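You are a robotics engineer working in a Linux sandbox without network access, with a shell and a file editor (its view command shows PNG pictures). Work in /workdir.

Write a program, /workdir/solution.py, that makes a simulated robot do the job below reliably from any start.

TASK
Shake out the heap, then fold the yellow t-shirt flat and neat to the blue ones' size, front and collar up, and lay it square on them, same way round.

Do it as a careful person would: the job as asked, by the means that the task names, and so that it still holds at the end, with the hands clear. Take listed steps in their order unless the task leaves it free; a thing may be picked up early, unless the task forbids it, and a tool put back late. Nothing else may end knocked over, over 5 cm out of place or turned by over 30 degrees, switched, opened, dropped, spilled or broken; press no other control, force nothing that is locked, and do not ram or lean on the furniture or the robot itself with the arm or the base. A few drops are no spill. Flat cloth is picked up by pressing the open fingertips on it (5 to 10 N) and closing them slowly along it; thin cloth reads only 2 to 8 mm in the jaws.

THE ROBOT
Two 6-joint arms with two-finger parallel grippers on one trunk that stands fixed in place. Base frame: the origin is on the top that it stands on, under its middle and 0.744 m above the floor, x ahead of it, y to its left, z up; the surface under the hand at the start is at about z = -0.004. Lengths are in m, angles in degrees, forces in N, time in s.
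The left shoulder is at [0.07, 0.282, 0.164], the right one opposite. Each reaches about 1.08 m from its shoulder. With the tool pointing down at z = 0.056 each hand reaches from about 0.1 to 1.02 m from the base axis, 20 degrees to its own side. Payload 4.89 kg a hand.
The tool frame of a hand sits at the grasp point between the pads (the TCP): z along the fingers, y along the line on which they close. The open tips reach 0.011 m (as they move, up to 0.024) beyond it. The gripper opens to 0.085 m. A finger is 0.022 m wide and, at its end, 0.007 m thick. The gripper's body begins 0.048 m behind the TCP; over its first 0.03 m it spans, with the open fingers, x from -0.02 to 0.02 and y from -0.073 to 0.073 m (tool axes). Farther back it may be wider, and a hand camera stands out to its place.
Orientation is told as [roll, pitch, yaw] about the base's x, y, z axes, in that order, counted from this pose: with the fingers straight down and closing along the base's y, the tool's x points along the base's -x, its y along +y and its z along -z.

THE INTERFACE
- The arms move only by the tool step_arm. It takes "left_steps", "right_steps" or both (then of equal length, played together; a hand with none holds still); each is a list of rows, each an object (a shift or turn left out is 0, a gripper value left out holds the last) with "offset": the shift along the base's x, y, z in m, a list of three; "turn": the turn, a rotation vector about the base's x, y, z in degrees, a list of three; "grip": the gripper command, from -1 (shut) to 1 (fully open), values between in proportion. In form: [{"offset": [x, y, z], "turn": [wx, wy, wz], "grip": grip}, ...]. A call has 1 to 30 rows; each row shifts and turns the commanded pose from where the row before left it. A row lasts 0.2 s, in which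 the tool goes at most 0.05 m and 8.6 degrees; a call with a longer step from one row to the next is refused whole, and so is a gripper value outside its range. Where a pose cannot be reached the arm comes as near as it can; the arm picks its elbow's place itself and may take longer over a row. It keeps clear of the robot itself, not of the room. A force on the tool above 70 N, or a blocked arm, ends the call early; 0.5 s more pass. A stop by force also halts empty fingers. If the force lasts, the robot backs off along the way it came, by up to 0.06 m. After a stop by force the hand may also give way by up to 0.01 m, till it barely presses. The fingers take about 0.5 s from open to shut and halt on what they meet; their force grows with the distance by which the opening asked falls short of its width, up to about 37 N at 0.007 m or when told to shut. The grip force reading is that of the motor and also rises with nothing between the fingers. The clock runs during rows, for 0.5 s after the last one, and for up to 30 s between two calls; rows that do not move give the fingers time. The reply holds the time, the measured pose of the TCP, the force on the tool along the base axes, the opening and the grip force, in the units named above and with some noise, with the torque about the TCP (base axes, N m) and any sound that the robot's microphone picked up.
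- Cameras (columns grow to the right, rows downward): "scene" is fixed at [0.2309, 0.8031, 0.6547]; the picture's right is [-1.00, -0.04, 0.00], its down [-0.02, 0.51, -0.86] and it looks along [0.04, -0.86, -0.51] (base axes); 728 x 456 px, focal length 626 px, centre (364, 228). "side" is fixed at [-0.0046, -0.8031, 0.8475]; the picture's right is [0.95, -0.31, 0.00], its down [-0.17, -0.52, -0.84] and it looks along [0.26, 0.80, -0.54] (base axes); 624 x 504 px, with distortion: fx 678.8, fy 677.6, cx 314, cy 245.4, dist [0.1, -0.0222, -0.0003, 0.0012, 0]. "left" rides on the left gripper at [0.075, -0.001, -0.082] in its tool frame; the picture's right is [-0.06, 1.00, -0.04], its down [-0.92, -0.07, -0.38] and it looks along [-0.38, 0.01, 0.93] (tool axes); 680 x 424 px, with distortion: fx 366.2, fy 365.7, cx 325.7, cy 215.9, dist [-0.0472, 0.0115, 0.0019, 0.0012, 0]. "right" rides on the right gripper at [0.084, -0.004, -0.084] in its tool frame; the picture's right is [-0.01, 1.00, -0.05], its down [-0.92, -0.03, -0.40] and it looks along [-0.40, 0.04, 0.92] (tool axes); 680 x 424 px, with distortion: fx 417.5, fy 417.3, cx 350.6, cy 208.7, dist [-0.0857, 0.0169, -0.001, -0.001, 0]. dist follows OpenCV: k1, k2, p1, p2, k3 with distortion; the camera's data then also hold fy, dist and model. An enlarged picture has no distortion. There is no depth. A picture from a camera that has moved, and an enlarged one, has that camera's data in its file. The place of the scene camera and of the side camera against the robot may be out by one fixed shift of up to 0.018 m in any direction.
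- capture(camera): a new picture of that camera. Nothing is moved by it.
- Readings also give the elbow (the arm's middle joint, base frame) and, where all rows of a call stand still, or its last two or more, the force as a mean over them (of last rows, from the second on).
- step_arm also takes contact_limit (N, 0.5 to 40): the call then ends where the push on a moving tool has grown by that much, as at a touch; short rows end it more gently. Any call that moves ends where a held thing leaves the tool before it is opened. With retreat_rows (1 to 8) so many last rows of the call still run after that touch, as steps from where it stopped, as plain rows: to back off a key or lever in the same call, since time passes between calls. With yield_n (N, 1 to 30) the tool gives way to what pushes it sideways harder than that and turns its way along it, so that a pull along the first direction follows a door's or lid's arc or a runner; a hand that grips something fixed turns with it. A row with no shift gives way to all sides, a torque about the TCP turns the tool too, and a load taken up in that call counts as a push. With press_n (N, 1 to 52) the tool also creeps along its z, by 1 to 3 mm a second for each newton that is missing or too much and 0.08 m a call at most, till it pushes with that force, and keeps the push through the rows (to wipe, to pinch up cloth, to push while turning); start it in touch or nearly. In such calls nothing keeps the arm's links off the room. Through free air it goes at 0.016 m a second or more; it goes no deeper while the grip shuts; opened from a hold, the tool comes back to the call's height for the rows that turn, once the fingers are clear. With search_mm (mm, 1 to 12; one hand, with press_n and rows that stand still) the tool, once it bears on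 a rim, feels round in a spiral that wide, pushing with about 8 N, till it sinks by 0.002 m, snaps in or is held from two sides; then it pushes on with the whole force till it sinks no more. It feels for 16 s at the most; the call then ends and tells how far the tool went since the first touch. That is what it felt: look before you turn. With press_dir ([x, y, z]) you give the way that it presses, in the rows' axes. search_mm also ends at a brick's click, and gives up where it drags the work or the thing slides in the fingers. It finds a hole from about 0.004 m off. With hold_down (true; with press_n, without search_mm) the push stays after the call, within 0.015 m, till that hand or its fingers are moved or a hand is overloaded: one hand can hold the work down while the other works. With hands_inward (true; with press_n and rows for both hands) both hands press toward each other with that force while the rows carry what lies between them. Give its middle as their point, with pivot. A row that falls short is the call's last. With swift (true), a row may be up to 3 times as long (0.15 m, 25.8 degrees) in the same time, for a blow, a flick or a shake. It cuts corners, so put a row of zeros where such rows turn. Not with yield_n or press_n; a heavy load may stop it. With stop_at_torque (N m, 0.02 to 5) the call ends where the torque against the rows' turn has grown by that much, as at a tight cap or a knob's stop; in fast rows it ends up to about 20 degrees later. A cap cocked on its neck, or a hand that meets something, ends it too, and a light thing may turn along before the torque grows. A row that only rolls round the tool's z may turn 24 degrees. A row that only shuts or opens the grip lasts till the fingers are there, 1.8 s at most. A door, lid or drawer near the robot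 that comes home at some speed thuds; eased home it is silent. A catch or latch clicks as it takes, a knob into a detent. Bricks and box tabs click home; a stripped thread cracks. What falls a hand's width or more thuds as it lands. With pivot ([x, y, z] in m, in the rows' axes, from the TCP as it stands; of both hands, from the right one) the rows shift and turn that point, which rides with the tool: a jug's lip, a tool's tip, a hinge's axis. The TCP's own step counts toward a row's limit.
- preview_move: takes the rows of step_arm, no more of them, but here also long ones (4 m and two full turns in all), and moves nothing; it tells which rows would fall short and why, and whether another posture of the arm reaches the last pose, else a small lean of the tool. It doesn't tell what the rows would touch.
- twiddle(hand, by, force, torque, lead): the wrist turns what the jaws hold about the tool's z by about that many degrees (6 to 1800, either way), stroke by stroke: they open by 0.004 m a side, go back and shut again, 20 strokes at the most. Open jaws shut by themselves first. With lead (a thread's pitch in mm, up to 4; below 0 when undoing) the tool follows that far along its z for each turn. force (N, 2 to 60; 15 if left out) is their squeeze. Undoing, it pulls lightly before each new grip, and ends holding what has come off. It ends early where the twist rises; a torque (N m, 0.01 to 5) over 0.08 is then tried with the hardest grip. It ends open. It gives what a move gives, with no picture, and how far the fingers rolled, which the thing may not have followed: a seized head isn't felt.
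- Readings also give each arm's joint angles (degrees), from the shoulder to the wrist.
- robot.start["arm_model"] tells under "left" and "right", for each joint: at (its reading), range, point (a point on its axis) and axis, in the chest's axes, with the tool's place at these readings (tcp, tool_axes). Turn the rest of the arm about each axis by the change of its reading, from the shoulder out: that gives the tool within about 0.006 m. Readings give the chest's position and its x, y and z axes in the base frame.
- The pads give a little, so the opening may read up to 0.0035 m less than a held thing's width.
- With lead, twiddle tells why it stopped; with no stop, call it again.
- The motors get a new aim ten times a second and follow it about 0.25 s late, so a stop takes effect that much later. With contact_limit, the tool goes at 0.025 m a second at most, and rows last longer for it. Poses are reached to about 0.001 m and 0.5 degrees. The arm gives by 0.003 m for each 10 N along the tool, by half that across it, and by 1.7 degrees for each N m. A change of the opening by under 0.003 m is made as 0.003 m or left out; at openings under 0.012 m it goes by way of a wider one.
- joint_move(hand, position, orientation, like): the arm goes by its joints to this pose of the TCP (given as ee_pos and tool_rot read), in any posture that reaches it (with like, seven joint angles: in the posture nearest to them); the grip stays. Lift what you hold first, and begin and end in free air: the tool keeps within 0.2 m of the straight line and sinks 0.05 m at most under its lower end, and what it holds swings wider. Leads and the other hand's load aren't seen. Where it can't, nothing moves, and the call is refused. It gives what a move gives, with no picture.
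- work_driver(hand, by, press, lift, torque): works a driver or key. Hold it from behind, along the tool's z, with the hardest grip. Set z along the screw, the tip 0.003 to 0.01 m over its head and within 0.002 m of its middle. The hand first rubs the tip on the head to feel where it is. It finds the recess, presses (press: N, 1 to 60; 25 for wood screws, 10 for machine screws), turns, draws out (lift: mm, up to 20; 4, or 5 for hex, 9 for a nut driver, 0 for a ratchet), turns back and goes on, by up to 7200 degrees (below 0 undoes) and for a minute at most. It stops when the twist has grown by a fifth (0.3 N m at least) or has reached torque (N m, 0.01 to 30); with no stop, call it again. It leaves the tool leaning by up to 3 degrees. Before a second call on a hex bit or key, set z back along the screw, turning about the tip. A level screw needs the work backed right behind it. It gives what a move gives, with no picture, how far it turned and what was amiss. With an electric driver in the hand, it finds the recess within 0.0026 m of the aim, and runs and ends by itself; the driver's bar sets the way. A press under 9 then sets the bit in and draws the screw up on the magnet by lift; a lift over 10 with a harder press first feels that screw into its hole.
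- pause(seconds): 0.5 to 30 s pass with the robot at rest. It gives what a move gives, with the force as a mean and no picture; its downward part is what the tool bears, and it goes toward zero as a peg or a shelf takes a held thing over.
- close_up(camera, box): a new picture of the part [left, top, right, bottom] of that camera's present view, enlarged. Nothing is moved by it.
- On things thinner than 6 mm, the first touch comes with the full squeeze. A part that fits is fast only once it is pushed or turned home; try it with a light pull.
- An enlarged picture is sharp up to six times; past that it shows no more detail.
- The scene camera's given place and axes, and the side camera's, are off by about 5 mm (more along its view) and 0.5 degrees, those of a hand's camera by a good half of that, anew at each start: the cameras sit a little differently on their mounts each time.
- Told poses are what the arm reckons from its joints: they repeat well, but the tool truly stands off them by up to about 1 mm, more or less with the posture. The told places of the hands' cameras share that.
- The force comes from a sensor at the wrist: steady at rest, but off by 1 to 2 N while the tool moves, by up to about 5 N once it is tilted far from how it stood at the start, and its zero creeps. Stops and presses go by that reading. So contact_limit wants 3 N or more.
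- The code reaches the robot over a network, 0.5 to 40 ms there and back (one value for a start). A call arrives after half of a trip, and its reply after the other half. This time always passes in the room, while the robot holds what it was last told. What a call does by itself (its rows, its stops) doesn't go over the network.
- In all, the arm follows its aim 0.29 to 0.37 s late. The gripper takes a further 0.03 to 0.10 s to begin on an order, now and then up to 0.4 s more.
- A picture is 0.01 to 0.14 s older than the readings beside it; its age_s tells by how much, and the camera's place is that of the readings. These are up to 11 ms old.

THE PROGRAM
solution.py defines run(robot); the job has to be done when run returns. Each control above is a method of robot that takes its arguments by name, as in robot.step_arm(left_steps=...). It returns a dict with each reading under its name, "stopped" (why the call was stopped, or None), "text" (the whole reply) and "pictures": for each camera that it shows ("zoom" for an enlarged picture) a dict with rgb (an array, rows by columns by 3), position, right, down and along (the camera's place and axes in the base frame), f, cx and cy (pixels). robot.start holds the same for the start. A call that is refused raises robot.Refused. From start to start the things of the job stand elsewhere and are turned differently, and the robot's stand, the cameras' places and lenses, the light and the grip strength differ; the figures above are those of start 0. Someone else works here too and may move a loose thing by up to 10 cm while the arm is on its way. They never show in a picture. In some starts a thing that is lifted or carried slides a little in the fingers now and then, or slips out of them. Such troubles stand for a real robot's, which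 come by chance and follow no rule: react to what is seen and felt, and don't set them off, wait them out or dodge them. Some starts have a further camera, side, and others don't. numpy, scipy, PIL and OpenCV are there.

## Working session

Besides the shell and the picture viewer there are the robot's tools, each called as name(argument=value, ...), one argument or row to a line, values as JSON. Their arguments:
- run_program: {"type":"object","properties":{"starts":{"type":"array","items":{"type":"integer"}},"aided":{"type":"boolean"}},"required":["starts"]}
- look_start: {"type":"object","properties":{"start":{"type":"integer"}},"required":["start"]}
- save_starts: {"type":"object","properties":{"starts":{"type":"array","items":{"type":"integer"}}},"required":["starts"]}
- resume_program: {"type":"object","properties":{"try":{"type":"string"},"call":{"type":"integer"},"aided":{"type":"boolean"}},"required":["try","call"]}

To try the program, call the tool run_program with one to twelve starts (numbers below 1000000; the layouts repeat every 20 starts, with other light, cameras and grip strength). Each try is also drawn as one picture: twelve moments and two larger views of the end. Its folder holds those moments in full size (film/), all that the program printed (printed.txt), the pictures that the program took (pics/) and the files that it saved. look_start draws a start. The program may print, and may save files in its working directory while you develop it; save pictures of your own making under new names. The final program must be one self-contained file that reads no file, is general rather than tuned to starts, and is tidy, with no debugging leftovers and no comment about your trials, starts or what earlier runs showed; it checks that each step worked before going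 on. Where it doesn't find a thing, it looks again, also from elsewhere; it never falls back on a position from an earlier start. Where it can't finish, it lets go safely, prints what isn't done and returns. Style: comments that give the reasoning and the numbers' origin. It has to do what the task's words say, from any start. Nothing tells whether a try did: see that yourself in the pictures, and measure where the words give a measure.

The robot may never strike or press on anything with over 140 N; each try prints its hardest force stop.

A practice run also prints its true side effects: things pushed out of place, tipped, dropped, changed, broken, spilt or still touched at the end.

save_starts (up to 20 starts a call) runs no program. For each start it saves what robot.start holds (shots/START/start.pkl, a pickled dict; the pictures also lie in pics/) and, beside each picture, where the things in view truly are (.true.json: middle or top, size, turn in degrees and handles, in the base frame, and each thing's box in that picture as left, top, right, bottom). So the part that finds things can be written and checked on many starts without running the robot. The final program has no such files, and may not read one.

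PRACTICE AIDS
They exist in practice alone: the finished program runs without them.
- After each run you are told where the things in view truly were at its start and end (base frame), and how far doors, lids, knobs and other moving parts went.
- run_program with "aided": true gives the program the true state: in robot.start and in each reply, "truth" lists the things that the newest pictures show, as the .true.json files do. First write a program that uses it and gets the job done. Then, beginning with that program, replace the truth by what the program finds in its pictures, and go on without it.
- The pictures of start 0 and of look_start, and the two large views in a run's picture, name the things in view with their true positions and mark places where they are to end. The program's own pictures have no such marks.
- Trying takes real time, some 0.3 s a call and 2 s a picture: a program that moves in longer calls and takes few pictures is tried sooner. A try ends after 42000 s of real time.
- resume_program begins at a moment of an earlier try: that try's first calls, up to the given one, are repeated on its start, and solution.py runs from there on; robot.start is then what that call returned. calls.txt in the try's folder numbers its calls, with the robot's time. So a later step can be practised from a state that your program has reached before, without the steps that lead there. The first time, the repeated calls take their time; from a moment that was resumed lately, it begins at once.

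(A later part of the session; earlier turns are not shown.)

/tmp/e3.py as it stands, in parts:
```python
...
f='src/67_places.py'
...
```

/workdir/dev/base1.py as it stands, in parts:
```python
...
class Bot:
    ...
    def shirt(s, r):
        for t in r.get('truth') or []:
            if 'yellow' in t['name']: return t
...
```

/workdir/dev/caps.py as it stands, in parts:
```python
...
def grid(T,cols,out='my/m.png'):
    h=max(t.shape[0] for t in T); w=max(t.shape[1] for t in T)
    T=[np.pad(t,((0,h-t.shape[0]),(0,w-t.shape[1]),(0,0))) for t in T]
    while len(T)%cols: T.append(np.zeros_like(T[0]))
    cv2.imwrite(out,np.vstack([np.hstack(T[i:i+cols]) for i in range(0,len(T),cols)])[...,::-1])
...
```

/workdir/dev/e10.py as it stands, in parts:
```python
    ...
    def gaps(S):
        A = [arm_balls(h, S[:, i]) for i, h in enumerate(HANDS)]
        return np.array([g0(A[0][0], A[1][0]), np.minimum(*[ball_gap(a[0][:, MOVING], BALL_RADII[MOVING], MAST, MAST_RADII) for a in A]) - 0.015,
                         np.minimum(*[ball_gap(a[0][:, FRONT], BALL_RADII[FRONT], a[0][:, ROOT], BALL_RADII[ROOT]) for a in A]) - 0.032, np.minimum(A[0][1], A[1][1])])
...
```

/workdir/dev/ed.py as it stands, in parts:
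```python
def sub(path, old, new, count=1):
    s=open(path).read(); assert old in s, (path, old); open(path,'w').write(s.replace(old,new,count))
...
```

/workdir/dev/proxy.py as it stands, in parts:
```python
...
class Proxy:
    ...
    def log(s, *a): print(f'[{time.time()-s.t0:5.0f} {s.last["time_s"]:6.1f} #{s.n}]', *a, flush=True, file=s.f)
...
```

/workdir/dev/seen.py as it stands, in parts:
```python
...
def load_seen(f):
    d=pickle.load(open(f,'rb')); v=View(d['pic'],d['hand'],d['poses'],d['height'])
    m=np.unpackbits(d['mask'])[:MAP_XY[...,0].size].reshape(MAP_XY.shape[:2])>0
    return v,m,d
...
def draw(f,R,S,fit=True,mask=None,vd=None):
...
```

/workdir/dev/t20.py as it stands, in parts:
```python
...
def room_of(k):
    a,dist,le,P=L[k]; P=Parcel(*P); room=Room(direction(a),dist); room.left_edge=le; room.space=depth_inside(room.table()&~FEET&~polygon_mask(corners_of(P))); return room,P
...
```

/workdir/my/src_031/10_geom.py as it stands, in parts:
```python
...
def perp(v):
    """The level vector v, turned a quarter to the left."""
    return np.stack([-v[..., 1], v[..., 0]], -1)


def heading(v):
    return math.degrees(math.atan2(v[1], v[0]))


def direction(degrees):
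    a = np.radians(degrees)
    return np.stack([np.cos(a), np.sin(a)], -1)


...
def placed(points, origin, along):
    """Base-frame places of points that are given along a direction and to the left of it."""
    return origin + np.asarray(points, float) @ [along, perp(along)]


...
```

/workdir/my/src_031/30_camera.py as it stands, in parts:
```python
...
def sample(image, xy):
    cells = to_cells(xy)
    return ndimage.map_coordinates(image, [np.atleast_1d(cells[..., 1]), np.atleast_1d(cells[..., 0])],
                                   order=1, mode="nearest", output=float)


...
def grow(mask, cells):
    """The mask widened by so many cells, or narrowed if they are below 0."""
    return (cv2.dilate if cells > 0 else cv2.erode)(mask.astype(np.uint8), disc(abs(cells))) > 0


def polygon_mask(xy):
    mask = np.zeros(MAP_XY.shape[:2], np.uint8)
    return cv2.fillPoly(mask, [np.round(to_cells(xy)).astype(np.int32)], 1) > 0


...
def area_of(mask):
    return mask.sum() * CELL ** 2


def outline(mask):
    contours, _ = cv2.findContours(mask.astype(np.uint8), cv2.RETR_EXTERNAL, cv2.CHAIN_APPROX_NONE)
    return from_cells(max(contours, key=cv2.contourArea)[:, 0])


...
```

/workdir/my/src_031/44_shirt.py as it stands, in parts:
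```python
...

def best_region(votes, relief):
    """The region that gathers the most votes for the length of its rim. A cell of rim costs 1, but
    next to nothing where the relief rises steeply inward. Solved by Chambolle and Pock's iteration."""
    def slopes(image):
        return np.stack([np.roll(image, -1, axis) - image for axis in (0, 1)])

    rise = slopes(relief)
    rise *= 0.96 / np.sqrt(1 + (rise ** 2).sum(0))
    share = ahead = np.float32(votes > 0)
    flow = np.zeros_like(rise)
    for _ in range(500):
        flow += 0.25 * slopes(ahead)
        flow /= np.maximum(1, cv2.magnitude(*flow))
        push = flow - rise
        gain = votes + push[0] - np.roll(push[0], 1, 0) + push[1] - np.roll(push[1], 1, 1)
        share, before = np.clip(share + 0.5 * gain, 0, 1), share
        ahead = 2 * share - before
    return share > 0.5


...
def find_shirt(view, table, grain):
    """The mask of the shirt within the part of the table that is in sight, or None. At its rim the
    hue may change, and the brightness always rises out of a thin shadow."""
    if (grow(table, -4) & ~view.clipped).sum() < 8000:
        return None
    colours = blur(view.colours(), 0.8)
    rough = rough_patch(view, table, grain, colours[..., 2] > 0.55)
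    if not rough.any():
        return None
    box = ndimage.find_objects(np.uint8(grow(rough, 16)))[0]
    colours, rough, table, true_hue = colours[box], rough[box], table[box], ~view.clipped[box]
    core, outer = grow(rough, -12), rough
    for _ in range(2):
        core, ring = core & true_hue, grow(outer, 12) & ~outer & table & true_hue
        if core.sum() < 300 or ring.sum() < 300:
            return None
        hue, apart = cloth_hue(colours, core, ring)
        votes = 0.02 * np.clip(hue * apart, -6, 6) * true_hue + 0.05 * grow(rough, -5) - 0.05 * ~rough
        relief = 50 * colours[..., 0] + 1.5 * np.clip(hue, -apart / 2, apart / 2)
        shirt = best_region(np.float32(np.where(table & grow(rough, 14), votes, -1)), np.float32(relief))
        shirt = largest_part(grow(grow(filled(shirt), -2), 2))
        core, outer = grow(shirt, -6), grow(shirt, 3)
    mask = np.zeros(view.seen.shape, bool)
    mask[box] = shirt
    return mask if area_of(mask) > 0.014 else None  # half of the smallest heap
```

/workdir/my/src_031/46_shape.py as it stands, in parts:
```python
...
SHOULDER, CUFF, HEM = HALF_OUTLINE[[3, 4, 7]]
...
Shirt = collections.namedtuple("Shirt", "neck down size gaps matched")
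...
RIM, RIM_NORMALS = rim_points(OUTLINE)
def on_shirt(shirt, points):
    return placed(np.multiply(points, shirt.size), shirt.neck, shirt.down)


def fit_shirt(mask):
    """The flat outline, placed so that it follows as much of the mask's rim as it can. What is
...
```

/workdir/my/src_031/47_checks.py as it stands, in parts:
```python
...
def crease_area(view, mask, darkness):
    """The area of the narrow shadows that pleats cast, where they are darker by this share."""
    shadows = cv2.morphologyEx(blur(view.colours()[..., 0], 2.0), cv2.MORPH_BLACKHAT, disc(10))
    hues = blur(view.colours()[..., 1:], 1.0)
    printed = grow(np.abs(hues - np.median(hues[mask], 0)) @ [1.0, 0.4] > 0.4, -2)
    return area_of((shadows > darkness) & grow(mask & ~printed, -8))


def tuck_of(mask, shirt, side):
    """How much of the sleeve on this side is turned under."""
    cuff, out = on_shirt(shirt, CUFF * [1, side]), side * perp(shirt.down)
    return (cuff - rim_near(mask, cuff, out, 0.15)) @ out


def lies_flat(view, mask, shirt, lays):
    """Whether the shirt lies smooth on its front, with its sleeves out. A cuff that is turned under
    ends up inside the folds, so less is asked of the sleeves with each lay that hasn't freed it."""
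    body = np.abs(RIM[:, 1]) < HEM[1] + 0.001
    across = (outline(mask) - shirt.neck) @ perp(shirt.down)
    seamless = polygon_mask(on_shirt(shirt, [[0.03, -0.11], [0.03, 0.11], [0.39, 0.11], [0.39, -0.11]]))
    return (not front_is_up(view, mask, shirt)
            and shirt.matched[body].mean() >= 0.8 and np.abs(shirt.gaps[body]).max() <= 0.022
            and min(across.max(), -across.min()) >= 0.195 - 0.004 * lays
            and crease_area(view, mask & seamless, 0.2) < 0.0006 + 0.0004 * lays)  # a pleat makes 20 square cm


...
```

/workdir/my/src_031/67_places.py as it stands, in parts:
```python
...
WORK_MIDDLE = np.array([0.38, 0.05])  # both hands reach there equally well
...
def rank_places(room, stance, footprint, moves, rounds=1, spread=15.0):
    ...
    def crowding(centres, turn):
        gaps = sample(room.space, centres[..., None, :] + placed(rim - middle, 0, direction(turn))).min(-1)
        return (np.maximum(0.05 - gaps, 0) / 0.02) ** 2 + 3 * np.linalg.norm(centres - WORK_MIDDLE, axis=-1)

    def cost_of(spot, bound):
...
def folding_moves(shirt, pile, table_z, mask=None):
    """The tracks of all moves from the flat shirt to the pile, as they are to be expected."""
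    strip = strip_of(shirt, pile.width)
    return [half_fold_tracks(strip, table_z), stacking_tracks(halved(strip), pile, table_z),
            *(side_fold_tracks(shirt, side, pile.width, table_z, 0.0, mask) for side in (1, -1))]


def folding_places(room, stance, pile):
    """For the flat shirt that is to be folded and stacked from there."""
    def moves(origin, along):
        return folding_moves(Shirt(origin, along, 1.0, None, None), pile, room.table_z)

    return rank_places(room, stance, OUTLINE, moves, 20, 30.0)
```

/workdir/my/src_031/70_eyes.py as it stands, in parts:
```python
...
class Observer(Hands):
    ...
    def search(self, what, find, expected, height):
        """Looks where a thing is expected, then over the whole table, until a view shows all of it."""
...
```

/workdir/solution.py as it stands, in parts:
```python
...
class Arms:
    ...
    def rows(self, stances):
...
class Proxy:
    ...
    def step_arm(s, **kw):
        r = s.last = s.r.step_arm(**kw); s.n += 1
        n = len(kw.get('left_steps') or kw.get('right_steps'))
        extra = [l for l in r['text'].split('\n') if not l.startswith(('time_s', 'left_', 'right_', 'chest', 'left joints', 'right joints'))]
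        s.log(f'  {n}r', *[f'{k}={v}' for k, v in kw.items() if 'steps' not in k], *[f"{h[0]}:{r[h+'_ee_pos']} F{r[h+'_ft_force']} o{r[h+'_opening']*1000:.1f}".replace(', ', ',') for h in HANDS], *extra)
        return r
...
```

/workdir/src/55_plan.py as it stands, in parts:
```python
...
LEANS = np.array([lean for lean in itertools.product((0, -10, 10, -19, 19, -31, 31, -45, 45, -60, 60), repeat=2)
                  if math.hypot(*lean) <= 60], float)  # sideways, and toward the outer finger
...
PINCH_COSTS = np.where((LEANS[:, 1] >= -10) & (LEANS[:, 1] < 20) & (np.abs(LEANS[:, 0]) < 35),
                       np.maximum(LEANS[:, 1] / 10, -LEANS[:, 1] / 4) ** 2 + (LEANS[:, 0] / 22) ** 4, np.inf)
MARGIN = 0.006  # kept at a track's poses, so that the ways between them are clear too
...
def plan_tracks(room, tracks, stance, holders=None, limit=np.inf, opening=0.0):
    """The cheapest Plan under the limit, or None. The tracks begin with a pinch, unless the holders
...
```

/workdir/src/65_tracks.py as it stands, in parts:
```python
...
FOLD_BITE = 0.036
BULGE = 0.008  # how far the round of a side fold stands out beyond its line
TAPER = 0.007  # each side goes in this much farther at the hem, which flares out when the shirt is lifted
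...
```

View /workdir/my/m.png

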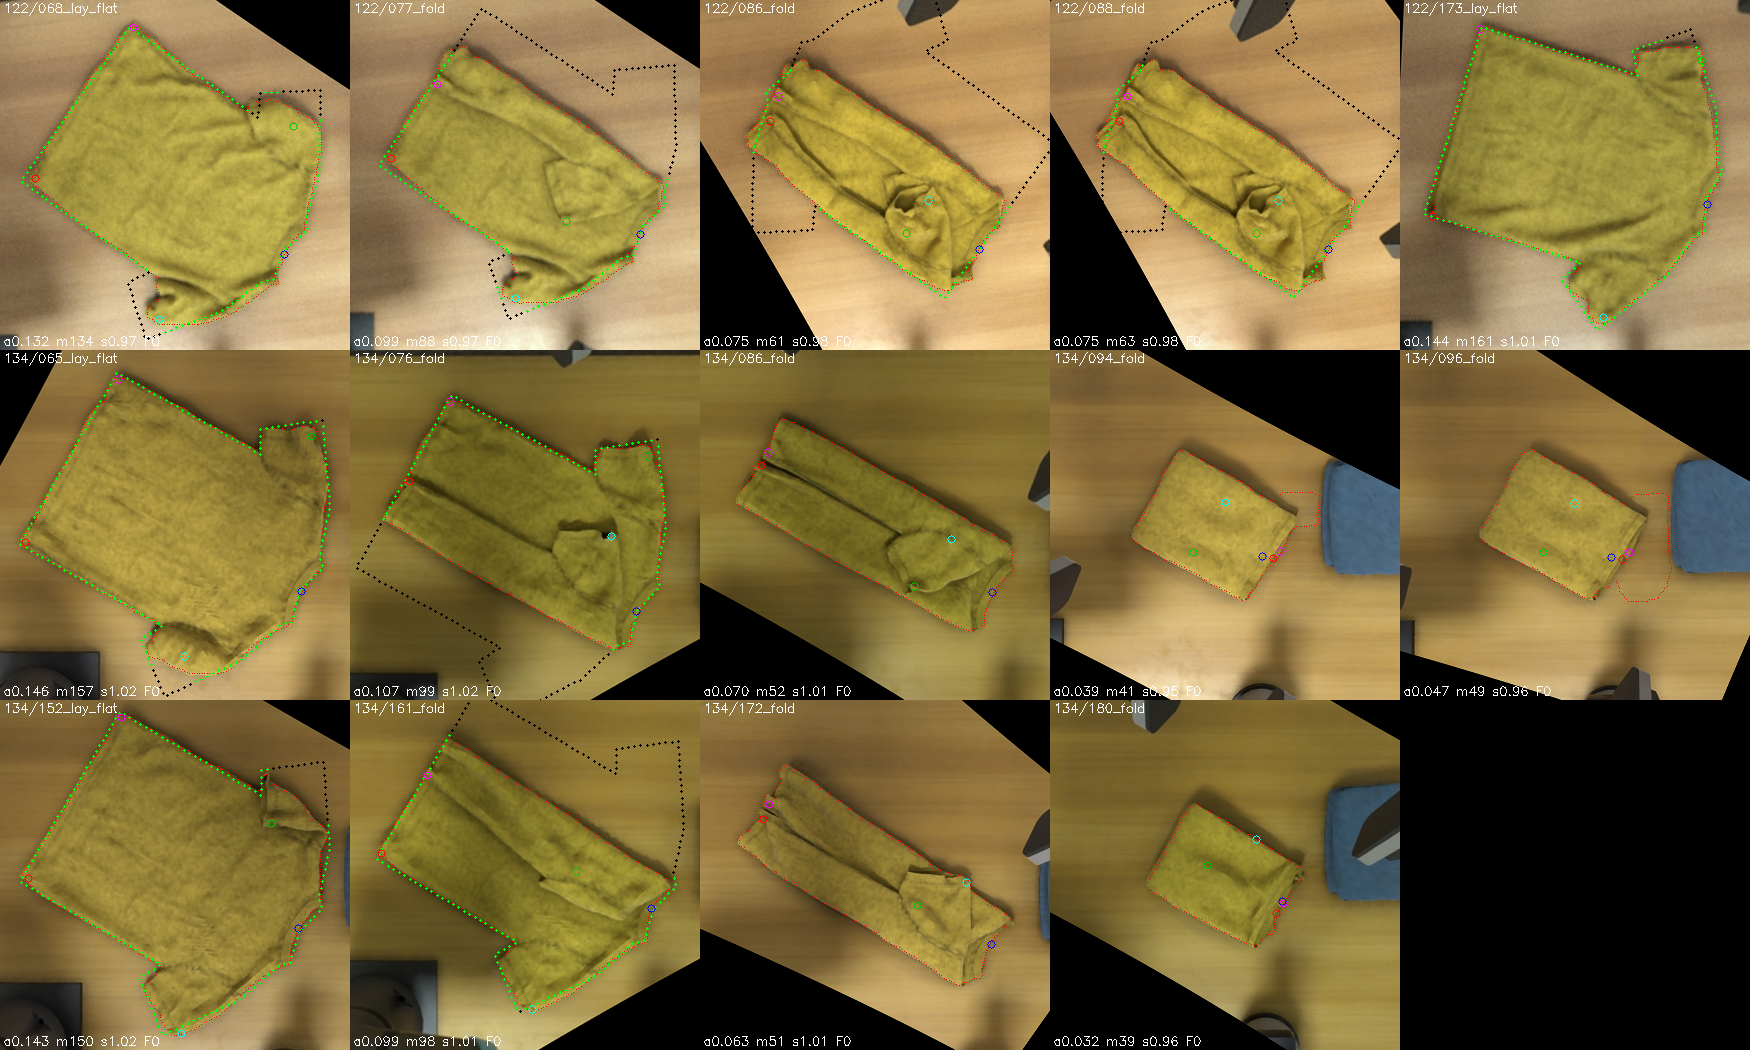

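```bash
cd /workdir && cat dev/t48.py; cat dev/t42.py; ls runs/0{28,29,30,31}*/seen_*yellow* | wc -l
```

```text
# masks found by the present source against the saved ones
exec(open('/workdir/dev/seen.py').read().split("if __name__")[0])
from multiprocessing import Pool
cv2.setNumThreads(1)
def remask(v,d):
    o=Observer.__new__(Observer); o.room=room_of(d); o.pile=Parcel(*d['pile']); o.pile_moved=False
    return o.shirt_in(v)
def job(f):
    v,m,d=load_seen(f); n=remask(v,d)
    if n is None: return 9,f,None
    return max(-depth_inside(m)[n].min(),-depth_inside(n)[m].min()),f,np.packbits(n)
if __name__=='__main__':
    with Pool(2) as p: R=sorted(p.map(job,sys.argv[1:]),key=lambda r:-r[0])
    T=[]; print(np.array([r[0] for r in R[:40]]))
    for e,f,n in R[:9]:
        print(round(e,3),f); vd=load_seen(f); r=np.ptp(outline(vd[1]),axis=0).max()/2+0.06; S=300*CELL/2/r
        T+=[draw(f,r,S,False,vd=vd),draw(f,r,S,False,vd=vd,mask=np.unpackbits(n)[:MAP_XY[...,0].size].reshape(MAP_XY.shape[:2])>0)]
    grid(T,6)
# every lay_flat's result
exec(open('/workdir/dev/seen.py').read().split("if __name__")[0])
for run in sorted(sys.argv[1:]):
    L=[(int(re.search(r'#(\d+)',l)[1]),l.strip().endswith('True')) for l in open(run+'/log.txt') if '>> lay_flat' in l]
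    for f in sorted(glob.glob(f'{run}/seen_*yellow_lay_flat*')+glob.glob(f'{run}/seen_*yellow_spread*')):
        n=int(f.split('seen_')[1][:3]); k=[h for c,h in L if c<n]
        v,m,d=load_seen(f); s=fit_shirt(m); body=np.abs(RIM[:,1])<HEM[1]+0.001
        across=(outline(m)-s.neck)@perp(s.down); t=d['truth'].get('shirt'); ax=np.array([s.down,perp(s.down)]).T
        seamless=polygon_mask(on_shirt(s,[[0.03,-0.11],[0.03,0.11],[0.39,0.11],[0.39,-0.11]]))
        print(f[5:17],n,'spr' if 'spread' in f else 'hem' if k[-1] else 'sh ',f'area {area_of(m):.3f} m {s.matched.sum():3d} size {s.size:.2f} F{int(front_is_up(v,m,s))} body {s.matched[body].mean():.2f} gap {1000*np.abs(s.gaps[body]).max():3.0f} hemgap {1000*worst_gap(s,HEM,0.06):3.0f} shgap {1000*worst_gap(s,SHOULDER,0.06):3.0f} sleeves {1000*across.max():.0f} {-1000*across.min():.0f} crease {1e4*crease_area(v,m&seamless,0.2):4.1f}',*(['neck',np.round(1000*(t['neck'][:2]-s.neck)@ax),'hem',np.round(1000*(np.array(t['own_corners'])[:2,:2]-s.neck)@ax[:,1])] if t else []))
    print()
368
```

```bash
cd /workdir && python3 - <<'E'
exec(open('dev/ed.py').read())
sub('src/44_shirt.py','def best_region(votes, relief):','def best_region(votes, relief, trusted):')
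sub('src/44_shirt.py','''    next to nothing where the relief rises steeply inward. Solved by Chambolle and Pock's iteration."""''','''    next to nothing where a trusted relief rises steeply inward. Solved by Chambolle and Pock's iteration."""''')
sub('src/44_shirt.py','rise = slopes(relief)\n','rise = slopes(relief) * trusted\n')
sub('src/44_shirt.py','''    core, outer = grow(rough, -12), rough
''','''    core, outer = grow(rough, -12), rough
    open_table = grow(table, -7)  # the pile and the robot's feet have thin shadows too
''')
sub('src/44_shirt.py','np.float32(relief))','np.float32(relief), open_table)')
E
time python3 dev/t48.py runs/0{28,29,30,31}*/seen_*yellow*
```

```text
[0.079 0.065 0.063 0.048 0.032 0.03  0.03  0.025 0.024 0.022 0.02  0.02  0.019 0.018 0.017 0.017 0.017 0.017 0.016 0.016 0.014 0.014 0.012 0.012 0.01  0.01  0.01  0.01  0.01  0.009 0.008 0.008 0.008
 0.008 0.008 0.008 0.008 0.008 0.007 0.007]
0.079 runs/031_start134/seen_096_yellow_fold.pkl
0.065 runs/030_start106/seen_085_yellow_fold.pkl
0.063 runs/031_start123/seen_141_yellow_fold.pkl
0.048 runs/031_start134/seen_094_yellow_fold.pkl
0.032 runs/031_start128/seen_026_yellow_free_the_hands.pkl
0.03 runs/031_start128/seen_055_yellow_spread_by_ends.pkl
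0.03 runs/031_start127/seen_022_yellow_free_the_hands.pkl
0.025 runs/030_start103/seen_022_yellow_free_the_hands.pkl
0.024 runs/030_start111/seen_086_yellow_fold.pkl
real	1m24.623s
user	2m40.305s
sys	0m3.867s
```

View /workdir/my/m.png

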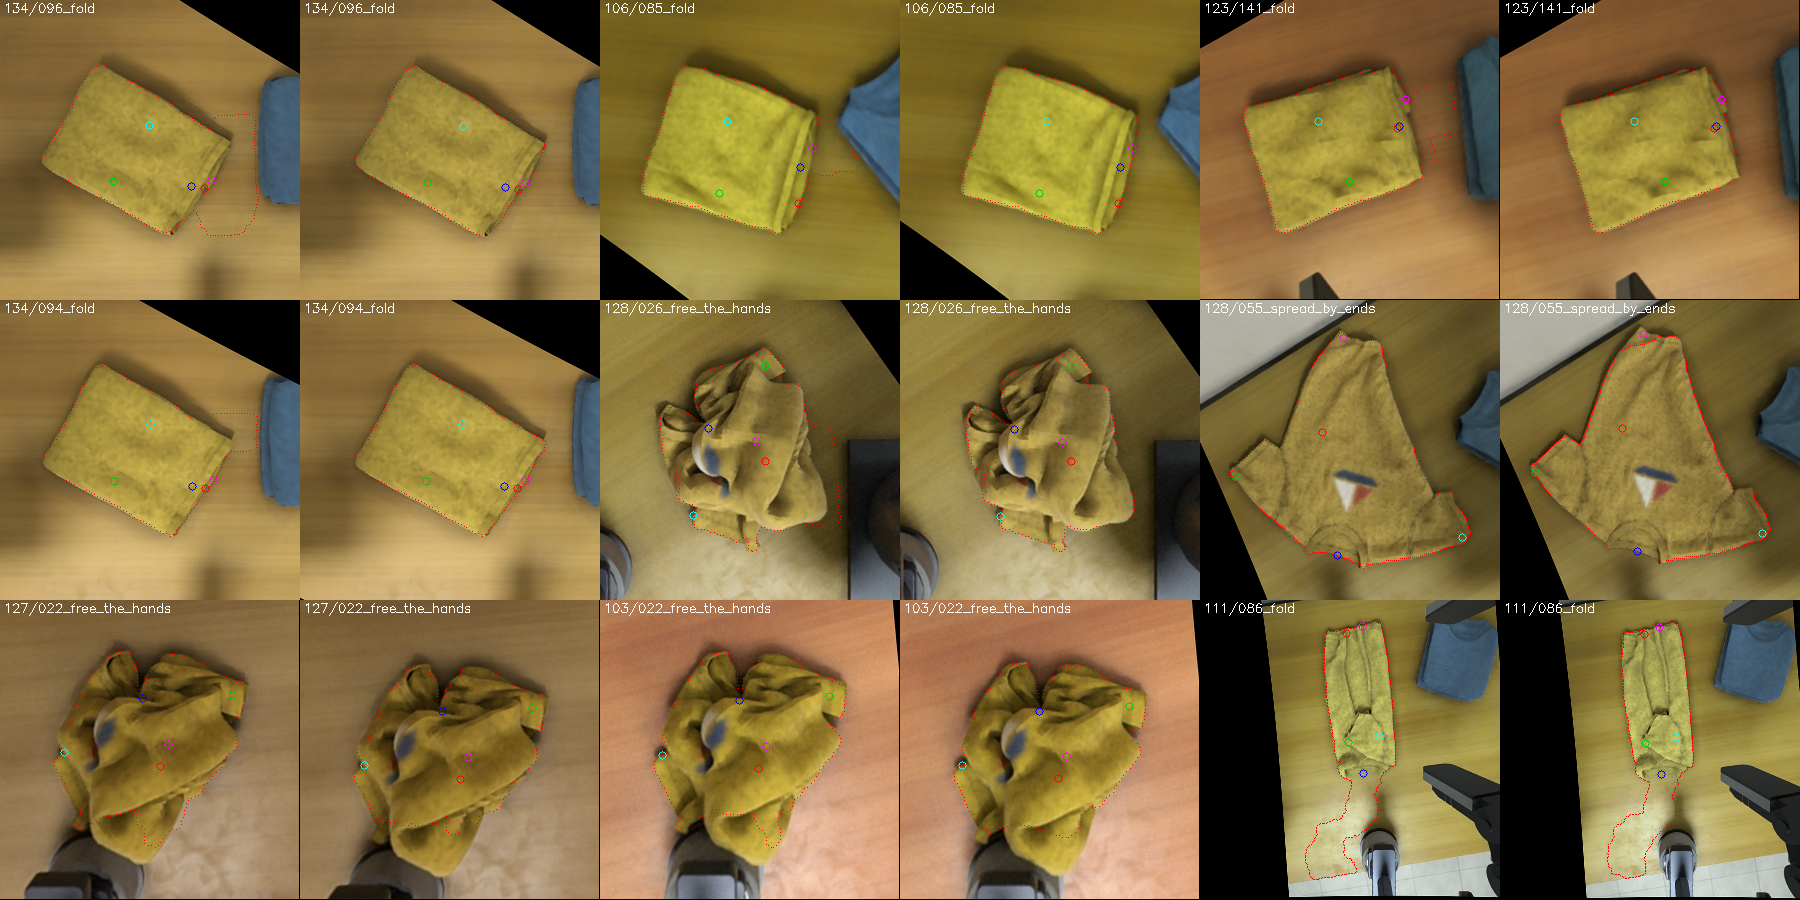

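```bash
cd /workdir && cat > dev/t55.py <<'E'
# accepted lays and their strips
exec(open('/workdir/dev/seen.py').read().split("if __name__")[0])
T=[]
for run in sorted(sys.argv[1:]):
    txt=open(run+'/log.txt').read().split('\n')
    for i,l in enumerate(txt):
        if '>> fold ' not in l: continue
        n=int(re.search(r'#(\d+)',l)[1]); F=sorted(glob.glob(f'{run}/seen_*yellow*')); f=[f for f in F if int(f.split('seen_')[1][:3])<=n][-1]
        v,m,d=load_seen(f); s=fit_shirt(m); body=np.abs(RIM[:,1])<HEM[1]+0.001; across=(outline(m)-s.neck)@perp(s.down)
        seamless=polygon_mask(on_shirt(s,[[0.03,-0.11],[0.03,0.11],[0.39,0.11],[0.39,-0.11]]))
        res=[x for x in txt[i:] if 'folded_square' in x][:1]
        print(f[5:17],n,f'area {area_of(m):.3f} m {s.matched.sum():3d} size {s.size:.3f} body {s.matched[body].mean():.2f} gap {1000*np.abs(s.gaps[body]).max():3.0f} sleeves {1000*across.max():.0f} {-1000*across.min():.0f} tuck {1000*tuck_of(m,s,1):.0f} {1000*tuck_of(m,s,-1):.0f} crease {1e4*crease_area(v,m&seamless,0.2):4.1f} all {1e4*crease_area(v,m,0.2):4.1f} {1e4*crease_area(v,m,0.35):4.1f} W {d["pile"][3]:.3f}',res[0].split('folded_square')[1][-32:] if res else '')
        T.append(draw(f,0.29,0.72,vd=(v,m,d)))
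        if res:
            k=int(re.search(r'#(\d+)',res[0])[1]); T.append(draw([f for f in F if int(f.split('seen_')[1][:3])<=k][-1],0.29,0.72,False))
        else: T.append(T[-1]*0)
grid(T,8)
E
python3 dev/t55.py runs/03[01]_start*
```

```text
030_start101 127 area 0.144 m 150 size 1.013 body 1.00 gap  15 sleeves 234 202 tuck 20 65 crease  0.0 all  2.8  0.0 W 0.172 3, 0.431], 0.436, 0.179] cpu 0.0
030_start103 143 area 0.126 m 115 size 0.963 body 0.91 gap  19 sleeves 169 202 tuck 82 52 crease  4.0 all 44.6 18.0 W 0.175  0.239 m, not 0.406 by 0.175 m')
030_start104 64 area 0.143 m 162 size 0.998 body 1.00 gap  12 sleeves 219 242 tuck 34 7 crease  0.0 all  7.5  0.0 W 0.172 1, 0.998], 0.427, 0.179] cpu 0.0
030_start105 75 area 0.141 m 135 size 1.015 body 0.99 gap  10 sleeves 204 203 tuck 57 61 crease  0.0 all 15.1  1.6 W 0.176 98, 0.07], 0.423, 0.164] cpu 0.0
030_start106 62 area 0.149 m 162 size 1.021 body 1.00 gap  12 sleeves 235 252 tuck 35 4 crease  0.0 all 30.2 15.4 W 0.176 42, -0.94], 0.431, 0.19] cpu 0.0
030_start108 66 area 0.144 m 147 size 1.012 body 0.97 gap  17 sleeves 246 204 tuck 13 50 crease  0.5 all 29.0  2.3 W 0.172 , -0.976], 0.425, 0.173] cpu 0.0
030_start110 66 area 0.140 m 150 size 0.998 body 0.98 gap  20 sleeves 225 202 tuck 32 49 crease  2.4 all 32.8  5.0 W 0.176 , -0.087], 0.424, 0.181] cpu 0.0
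030_start111 68 area 0.133 m 136 size 0.974 body 0.97 gap  19 sleeves 204 195 tuck 41 50 crease  0.0 all  6.7  0.4 W 0.172  0.216 m, not 0.411 by 0.172 m')
030_start112 76 area 0.143 m 146 size 1.014 body 1.00 gap  13 sleeves 184 247 tuck 75 11 crease  0.6 all 15.4  0.9 W 0.180 98, 0.07], 0.437, 0.183] cpu 0.0
030_start113 148 area 0.137 m 143 size 0.987 body 0.94 gap  19 sleeves 229 238 tuck 31 8 crease  3.2 all 30.9  2.4 W 0.175  0.192 m, not 0.416 by 0.175 m')
030_start115 66 area 0.140 m 143 size 1.010 body 1.00 gap  15 sleeves 192 211 tuck 64 43 crease  2.5 all 24.8  0.7 W 0.178 , -0.096], 0.426, 0.184] cpu 0.0
030_start116 72 area 0.137 m 136 size 1.006 body 0.97 gap  21 sleeves 201 224 tuck 80 37 crease  5.6 all 28.8 12.1 W 0.173  0.146 m, not 0.424 by 0.173 m')
030_start116 137 area 0.145 m 155 size 1.013 body 1.00 gap  14 sleeves 206 242 tuck 56 11 crease  0.0 all 23.2  6.3 W 0.173 , -0.914], 0.428, 0.181] cpu 0.0
031_start122 68 area 0.132 m 134 size 0.973 body 0.98 gap  21 sleeves 213 199 tuck 31 47 crease  1.0 all 31.8  9.3 W 0.173 sticks out of the folded shirt')
031_start122 173 area 0.144 m 161 size 1.010 body 1.00 gap  11 sleeves 242 226 tuck 11 30 crease 12.2 all 47.8 14.3 W 0.173 
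031_start123 101 area 0.148 m 161 size 1.015 body 1.00 gap  10 sleeves 228 246 tuck 34 7 crease  0.0 all 21.6  5.9 W 0.173 , -0.946], 0.425, 0.177] cpu 0.0
031_start124 84 area 0.140 m 136 size 0.994 body 0.97 gap  16 sleeves 212 226 tuck 44 29 crease  0.6 all 28.3 11.5 W 0.173 2, -0.87], 0.429, 0.166] cpu 0.0
031_start127 62 area 0.137 m 155 size 0.986 body 0.99 gap  12 sleeves 230 205 tuck 17 47 crease  6.1 all 40.7  8.2 W 0.174 1, 0.954], 0.419, 0.175] cpu 0.0
031_start128 66 area 0.146 m 161 size 1.012 body 1.00 gap   8 sleeves 220 236 tuck 37 21 crease  0.0 all 23.8  2.6 W 0.173 , -0.927], 0.432, 0.175] cpu 0.0
031_start129 70 area 0.144 m 133 size 1.031 body 1.00 gap   8 sleeves 199 198 tuck 72 66 crease  0.0 all 12.9  0.8 W 0.181 , -0.974], 0.436, 0.167] cpu 0.0
031_start134 65 area 0.146 m 157 size 1.019 body 1.00 gap  10 sleeves 211 237 tuck 51 20 crease  0.5 all 30.0 12.3 W 0.173 2, -0.87], 0.437, 0.162] cpu 0.0
031_start134 152 area 0.143 m 150 size 1.015 body 1.00 gap  12 sleeves 245 191 tuck 13 73 crease  0.0 all 27.1  1.6 W 0.173 , -0.834], 0.435, 0.154] cpu 0.0
031_start138 141 area 0.143 m 137 size 1.022 body 1.00 gap  12 sleeves 199 201 tuck 60 63 crease  0.0 all 18.3  1.6 W 0.173 , -0.964], 0.432, 0.169] cpu 0.0
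031_start139 92 area 0.138 m 157 size 0.989 body 1.00 gap  14 sleeves 199 235 tuck 52 12 crease  0.0 all 31.2  8.4 W 0.171 2, -0.87], 0.434, 0.168] cpu 0.0
```

View /workdir/my/m.png

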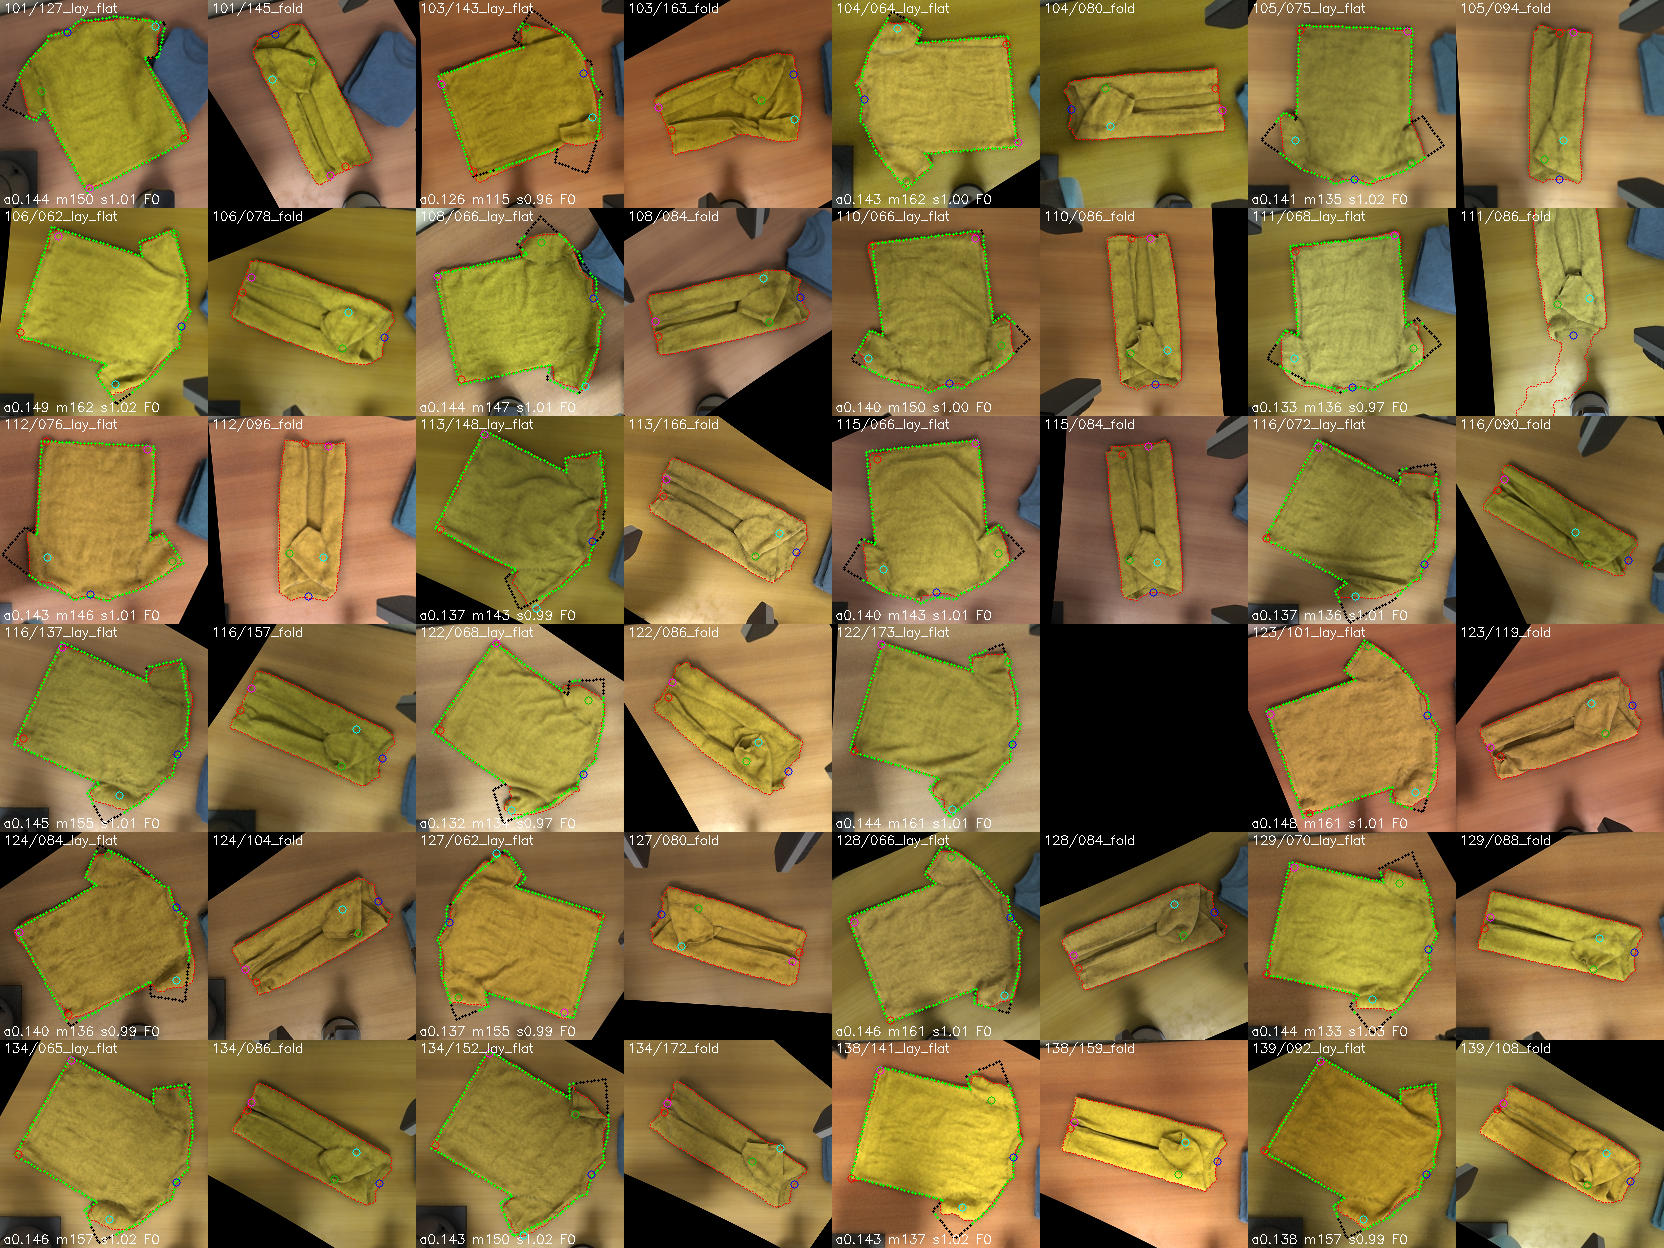

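```bash
cd /workdir && python3 - <<'E'
exec(open('dev/ed.py').read())
sub('src/47_checks.py','np.abs(shirt.gaps[body]).max() <= 0.022','np.abs(shirt.gaps[body]).max() <= 0.015 + 0.0015 * lays')
sub('src/65_tracks.py','BULGE = 0.008','BULGE = 0.006')
sub('src/55_plan.py','-LEANS[:, 1] / 4) ** 2','-LEANS[:, 1] / 2) ** 2')
E
cat > dev/t56.py <<'E'
# leans in the half fold's pinch at the best places
exec(open('/workdir/dev/t20.py').read().split("def job")[0])
def job(k):
    room,P=room_of(k); t=time.process_time(); R=folding_places(room,st,P); p=R[0]; out=f'{k} cpu {time.process_time()-t:.0f} cost {p.cost:.0f} {np.round(p.origin,2)} {heading(p.along):.0f} gap {sample(room.space,placed(RIM,p.origin,p.along)).min():.3f}'
    rng=np.random.default_rng(1)
    for i in range(7):
        al=direction(heading(p.along)+3*rng.normal()*(i>0)); tr=folding_moves(Shirt(p.origin+0.012*rng.normal(size=2)*(i>0),al,1.0,None,None),P,0)[0]; q=plan_tracks(room,tr,st)
        out+=f' {q.cost:.0f}{np.round(q.stances[1,:,4:]@al).astype(int)}' if q else ' X'
    return out
if __name__=='__main__':
    with Pool(2) as p:
        for o in p.imap(job,[int(a) for a in sys.argv[1:]] or sorted(L)): print(o,flush=True)
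E
python3 dev/t56.py
```

```text
0 cpu 46 cost 40 [ 0.33 -0.12] 63 gap 0.085 6[0 0] 10[0 0] 6[0 0] 6[0 0] 6[0 0] 6[0 0] 6[0 0]
1 cpu 80 cost 158 [0.25 0.25] -105 gap -0.074 59[0 0] 75[0 0] 49[0 0] 59[  0 -10] X 60[0 0] 92[-10 -10]
2 cpu 16 cost 13 [0.2  0.01] 0 gap 0.067 4[0 0] 6[0 0] 6[0 0] 6[0 0] 4[0 0] 4[0 0] 6[0 0]
3 cpu 24 cost 29 [0.38 0.21] -106 gap 0.021 8[0 0] 7[0 0] 8[0 0] 12[0 0] 14[0 0] 21[0 0] 8[0 0]
4 cpu 62 cost 84 [ 0.19 -0.06] 56 gap 0.040 30[19  0] 38[19  0] 32[19  0] 30[19  0] 35[19  0] 30[19  0] 35[19  0]
5 cpu 23 cost 27 [0.21 0.2 ] -9 gap 0.059 19[0 0] 19[0 0] 19[0 0] 22[ 0 10] 20[0 0] 18[0 0] 20[0 0]
6 cpu 25 cost 29 [0.2  0.12] -8 gap 0.061 15[0 0] 14[0 0] 14[0 0] 18[0 0] 15[0 0] 15[0 0] 15[0 0]
7 cpu 29 cost 25 [0.21 0.  ] -3 gap 0.056 4[0 0] 6[0 0] 6[0 0] 4[0 0] 4[0 0] 4[0 0] 4[0 0]
8 cpu 52 cost 95 [ 0.38 -0.2 ] 109 gap -0.006 32[0 0] 53[ 10 -10] 50[ 10 -10] 46[  0 -10] 32[0 0] 51[  0 -10] 50[ 10 -10]
9 cpu 24 cost 29 [ 0.27 -0.06] 60 gap 0.044 13[0 0] 19[0 0] 12[0 0] 11[0 0] 13[0 0] 13[0 0] 13[0 0]
10 cpu 28 cost 25 [0.22 0.04] 15 gap 0.045 4[10  0] 32[0 0] 7[0 0] 4[10  0] 7[10  0] 4[10  0] 5[10  0]
11 cpu 13 cost 17 [0.2  0.03] 12 gap 0.036 4[0 0] 4[0 0] 4[0 0] 4[0 0] 4[0 0] 4[0 0] 4[0 0]
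12 cpu 27 cost 26 [0.2  0.04] 0 gap -0.014 7[0 0] 33[-10   0] 25[0 0] 7[0 0] 8[0 0] 6[0 0] 9[0 0]
13 cpu 25 cost 22 [ 0.34 -0.11] 62 gap 0.044 6[0 0] 8[0 0] 6[0 0] 6[0 0] 6[0 0] 6[0 0] 6[0 0]
14 cpu 41 cost 43 [ 0.24 -0.02] 59 gap 0.047 17[19  0] 12[19  0] 14[10  0] 15[19  0] 20[19  0] 17[19  0] 17[19  0]
15 cpu 19 cost 24 [ 0.32 -0.05] 60 gap 0.040 4[0 0] 6[0 0] 6[0 0] 4[0 0] 8[0 0] 4[0 0] 8[0 0]
16 cpu 38 cost 39 [ 0.28 -0.04] 59 gap 0.033 12[10  0] 7[10  0] 9[10  0] 9[0 0] 14[10  0] 9[0 0] 13[10  0]
17 cpu 32 cost 30 [ 0.33 -0.1 ] 61 gap 0.087 6[0 0] 6[0 0] 4[0 0] 6[0 0] 6[0 0] 6[0 0] 6[0 0]
18 cpu 32 cost 38 [ 0.27 -0.03] 59 gap 0.024 11[0 0] 10[0 0] 8[0 0] 11[0 0] 15[0 0] 12[0 0] 12[0 0]
19 cpu 61 cost 64 [ 0.23 -0.04] 55 gap 0.029 22[10  0] 15[0 0] 20[10  0] 19[10  0] 25[10  0] 20[0 0] 21[10  0]
```

```bash
cd /workdir && diff -r src my/src_031 | head -80
```

```text
diff -r src/20_arm.py my/src_031/20_arm.py
16c16
< ROOT, MOVING, FRONT = slice(0, 7), slice(4, None), slice(17, -2)
---
> ROOT, MOVING, FRONT = slice(0, 7), slice(4, None), slice(17, None)
diff -r src/44_shirt.py my/src_031/44_shirt.py
20c20
< def best_region(votes, relief, trusted):
---
> def best_region(votes, relief):
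22c22
<     next to nothing where a trusted relief rises steeply inward. Solved by Chambolle and Pock's iteration."""
---
>     next to nothing where the relief rises steeply inward. Solved by Chambolle and Pock's iteration."""
26c26
<     rise = slopes(relief) * trusted
---
>     rise = slopes(relief)
66d65
<     open_table = grow(table, -7)  # the pile and the robot's feet have thin shadows too
74c73
<         shirt = best_region(np.float32(np.where(table & grow(rough, 14), votes, -1)), np.float32(relief), open_table)
---
>         shirt = best_region(np.float32(np.where(table & grow(rough, 14), votes, -1)), np.float32(relief))
diff -r src/47_checks.py my/src_031/47_checks.py
26c26
<             and shirt.matched[body].mean() >= 0.8 and np.abs(shirt.gaps[body]).max() <= 0.015 + 0.0015 * lays
---
>             and shirt.matched[body].mean() >= 0.8 and np.abs(shirt.gaps[body]).max() <= 0.022
diff -r src/50_motion.py my/src_031/50_motion.py
8,10d7
< # Easy poses all round each arm's base, for a hand to wait in or to pass through.
< RESTS = {hand: np.array([pose(BASE[hand][:2] + radius * direction(a), z, a) for radius in (0.3, 0.4, 0.5)
<                          for a in range(-90, 91, 20) for z in (0.25, 0.4, 0.55)]) for hand in HANDS}
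111c108
<     for attempt in range(3000):
---
>     for attempt in range(1500):
116,119c113,114
<         boldness = min(1, attempt / 60)
<         aim = np.where(RANDOM.random((2, 1)) < boldness / 2, [RANDOM.choice(RESTS[h]) for h in HANDS], other_tree[0][0])
<         shift = (aim - branch[-1]) * RANDOM.choice([0, 0, 0.3, 0.6, 1], (2, 1))
<         shift += RANDOM.normal(size=(2, 6)) * [0.1, 0.1, 0.1, 20, 6, 6] * boldness * RANDOM.random((2, 1))
---
>         shift = (other_tree[0][0] - branch[-1]) * RANDOM.choice([0, 0, 0.3, 0.6, 1], (2, 1))
>         shift += RANDOM.normal(size=(2, 6)) * [0.1, 0.1, 0.1, 20, 6, 6] * min(1, attempt / 60) * RANDOM.random((2, 1))
diff -r src/55_plan.py my/src_031/55_plan.py
17c17
<                        np.maximum(LEANS[:, 1] / 10, -LEANS[:, 1] / 2) ** 2 + (LEANS[:, 0] / 22) ** 4, np.inf)
---
>                        np.maximum(LEANS[:, 1] / 10, -LEANS[:, 1] / 4) ** 2 + (LEANS[:, 0] / 22) ** 4, np.inf)
87c87,89
<     poses = np.vstack([RESTS[hand], now]) if now[2] > 0.15 else RESTS[hand]
---
>     poses = np.array([pose(BASE[hand][:2] + radius * direction(a), z, a) for radius in (0.3, 0.4, 0.5)
>                       for a in range(-90, 91, 20) for z in (0.25, 0.4, 0.55)])
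>     poses = np.vstack([poses, now]) if now[2] > 0.15 else poses
diff -r src/65_tracks.py my/src_031/65_tracks.py
8c8
< BULGE = 0.006  # how far the round of a side fold stands out beyond its line
---
> BULGE = 0.008  # how far the round of a side fold stands out beyond its line
```

```bash
cd /workdir && python3 - <<'E'
exec(open('dev/ed.py').read())
sub('src/67_places.py','''        return (np.maximum(0.05 - gaps, 0) / 0.02) ** 2 + 3 * np.linalg.norm(centres - WORK_MIDDLE, axis=-1)
''','''        return ((np.maximum(0.05 - gaps, 0) / 0.02) ** 2 + (np.minimum(gaps, 0) / 0.006) ** 2
                + 3 * np.linalg.norm(centres - WORK_MIDDLE, axis=-1))
''')
E
python3 dev/t56.py 1 8 12 3
```

```text
1 cpu 58 cost 169 [0.47 0.34] -146 gap -0.005 36[19  0] 42[19  0] 42[19  0] 53[19  0] 39[0 0] 44[10  0] 40[0 0]
8 cpu 47 cost 87 [ 0.37 -0.2 ] 109 gap -0.007 33[0 0] 56[ 10 -10] 35[0 0] 47[  0 -10] 35[0 0] 28[0 0] 36[0 0]
12 cpu 24 cost 28 [0.17 0.03] 2 gap 0.012 14[0 0] 13[0 0] 13[0 0] 13[0 0] 14[0 0] 11[0 0] 18[0 0]
3 cpu 21 cost 25 [ 0.38 -0.23] 104 gap 0.014 13[0 0] 11[0 0] 16[0 0] 11[0 0] 18[0 0] 16[0 0] 15[0 0]
```

```bash
cd /workdir && sed -n 126,131p runs/031_start121/calls.txt | cut -c1-600; cat > dev/spike.py <<'E'
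def run(robot):
    rises=(0,0,0,0.002,0.004); last=0; rows=[]
    for i,(s,r) in enumerate(zip((0.25,0.5,0.75,1,1),rises)):
        k=0.25*(i<4); rows.append(dict(offset=[-0.0002*k,-0.022*k,0.001*k+r-last],grip=max(-1,2*0.048*(1-s)/0.085-1))); last=r
    print(robot.start['text']); print(robot.step_arm(left_steps=rows)['text'])
E
cp dev/spike.py solution.py
```

```text
126 277.1 s step_arm
127 278.4 s step_arm
128 279.6 s step_arm
129 280.5 s step_arm
130 282.6 s step_arm
131 283.7 s step_arm
```

resume_program(
  try="031_start121",
  call=127,
)

```text
start 121: the program ran to its end; ended at 280 s after 1 calls; force stops 1, the hardest at 101 N; side effects: wash tee is still touched; picture: runs/032_start121/film.png
truly, at the start (base frame, m): yellow t-shirt middle [0.038, 0.154, 0.025], its own corners (two of the hem, then the upper outer ends) [[0.013, 0.132, 0.003], [0.039, 0.135, -0.004], [0.125, 0.096, -0.005], [-0.024, 0.237, -0.004]], the middle of its top edge [0.073, 0.186, -0.004], 22% lying open; folded blue t-shirt middle [0.368, -0.078, 0.024]; folded blue t-shirt middle [0.366, -0.07, 0.004]
truly, at the end (base frame, m): yellow t-shirt middle [0.298, 0.316, 0.009], its own corners (two of the hem, then the upper outer ends) [[0.339, 0.539, -0.001], [0.255, 0.325, -0.004], [0.243, 0.063, 0.009], [0.38, 0.473, 0.006]], the middle of its top edge [0.318, 0.27, -0.004], 35% lying open; folded blue t-shirt middle [0.369, -0.074, 0.024]; folded blue t-shirt middle [0.366, -0.07, 0.004]
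time_s: 278.4
left_ee_pos: [0.3434, 0.547, 0.0172]
left_tool_rot: [-0.2, 0.1, -0.8]
left_ft_force: [-2.8, -1.4, 12.6]
left_torque: [-0.37, 0.04, -0.04]
left_opening: 0.0491
left_grasp_force: 2.6
left_joint angles: [-49.7, -4.5, 0.0, 151.3, 146.6, 89.9, -50.5]
left_elbow: [0.0442, 0.3901, 0.5879]
right_ee_pos: [0.4941, -0.1703, 0.2502]
right_tool_rot: [0.2, 0.6, 29.9]
right_ft_force: [-0.3, 0.1, 0.1]
right_torque: [0.01, -0.05, 0.01]
right_opening: 0.0221
right_grasp_force: 0.1
right_joint angles: [14.3, 0.7, 0.0, 103.4, 103.5, 89.9, -15.6]
right_elbow: [0.0631, -0.4121, 0.5889]
left joints allow a turn about the tool's z of: [120.0, -220.0]
right joints allow a turn about the tool's z of: [190.0, -160.0]
chest position: [0.0, 0.0002, 0.164]
chest axes: [[1.0, 0.0, 0.0001], [0.0, 1.0, 0.0002], [-0.0001, -0.0002, 1.0]]
time_s: 279.6
left_ee_pos: [0.3447, 0.5382, 0.022]
left_tool_rot: [0.0, -0.3, -0.9]
left_ft_force: [1.0, 0.9, 3.5]
left_torque: [-0.09, 0.05, 0.02]
left_opening: 0.0023
left_grasp_force: 31.9
left_joint angles: [-48.5, -6.1, 0.0, 151.6, 145.6, 89.8, -49.4]
left_elbow: [0.0351, 0.381, 0.587]
right_ee_pos: [0.4941, -0.1704, 0.2502]
right_tool_rot: [0.3, 0.6, 29.9]
right_ft_force: [0.0, -0.4, -0.2]
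right_torque: [0.08, 0.0, -0.01]
right_opening: 0.0221
right_grasp_force: 0.1
right_joint angles: [14.3, 0.7, 0.0, 103.4, 103.5, 89.9, -15.6]
right_elbow: [0.0631, -0.4121, 0.5889]
left joints allow a turn about the tool's z of: [120.0, -220.0]
chest position: [-0.0001, 0.0001, 0.164]
chest axes: [[1.0, 0.0, 0.0003], [0.0, 1.0, 0.0004], [-0.0003, -0.0004, 1.0]]
stops so far: 1, the hardest at 101 N
stopped in row 4 (left hand): the force on the tool passed its limit at 101 N (the readings are from after the stop); the commanded pose is now the measured one
```

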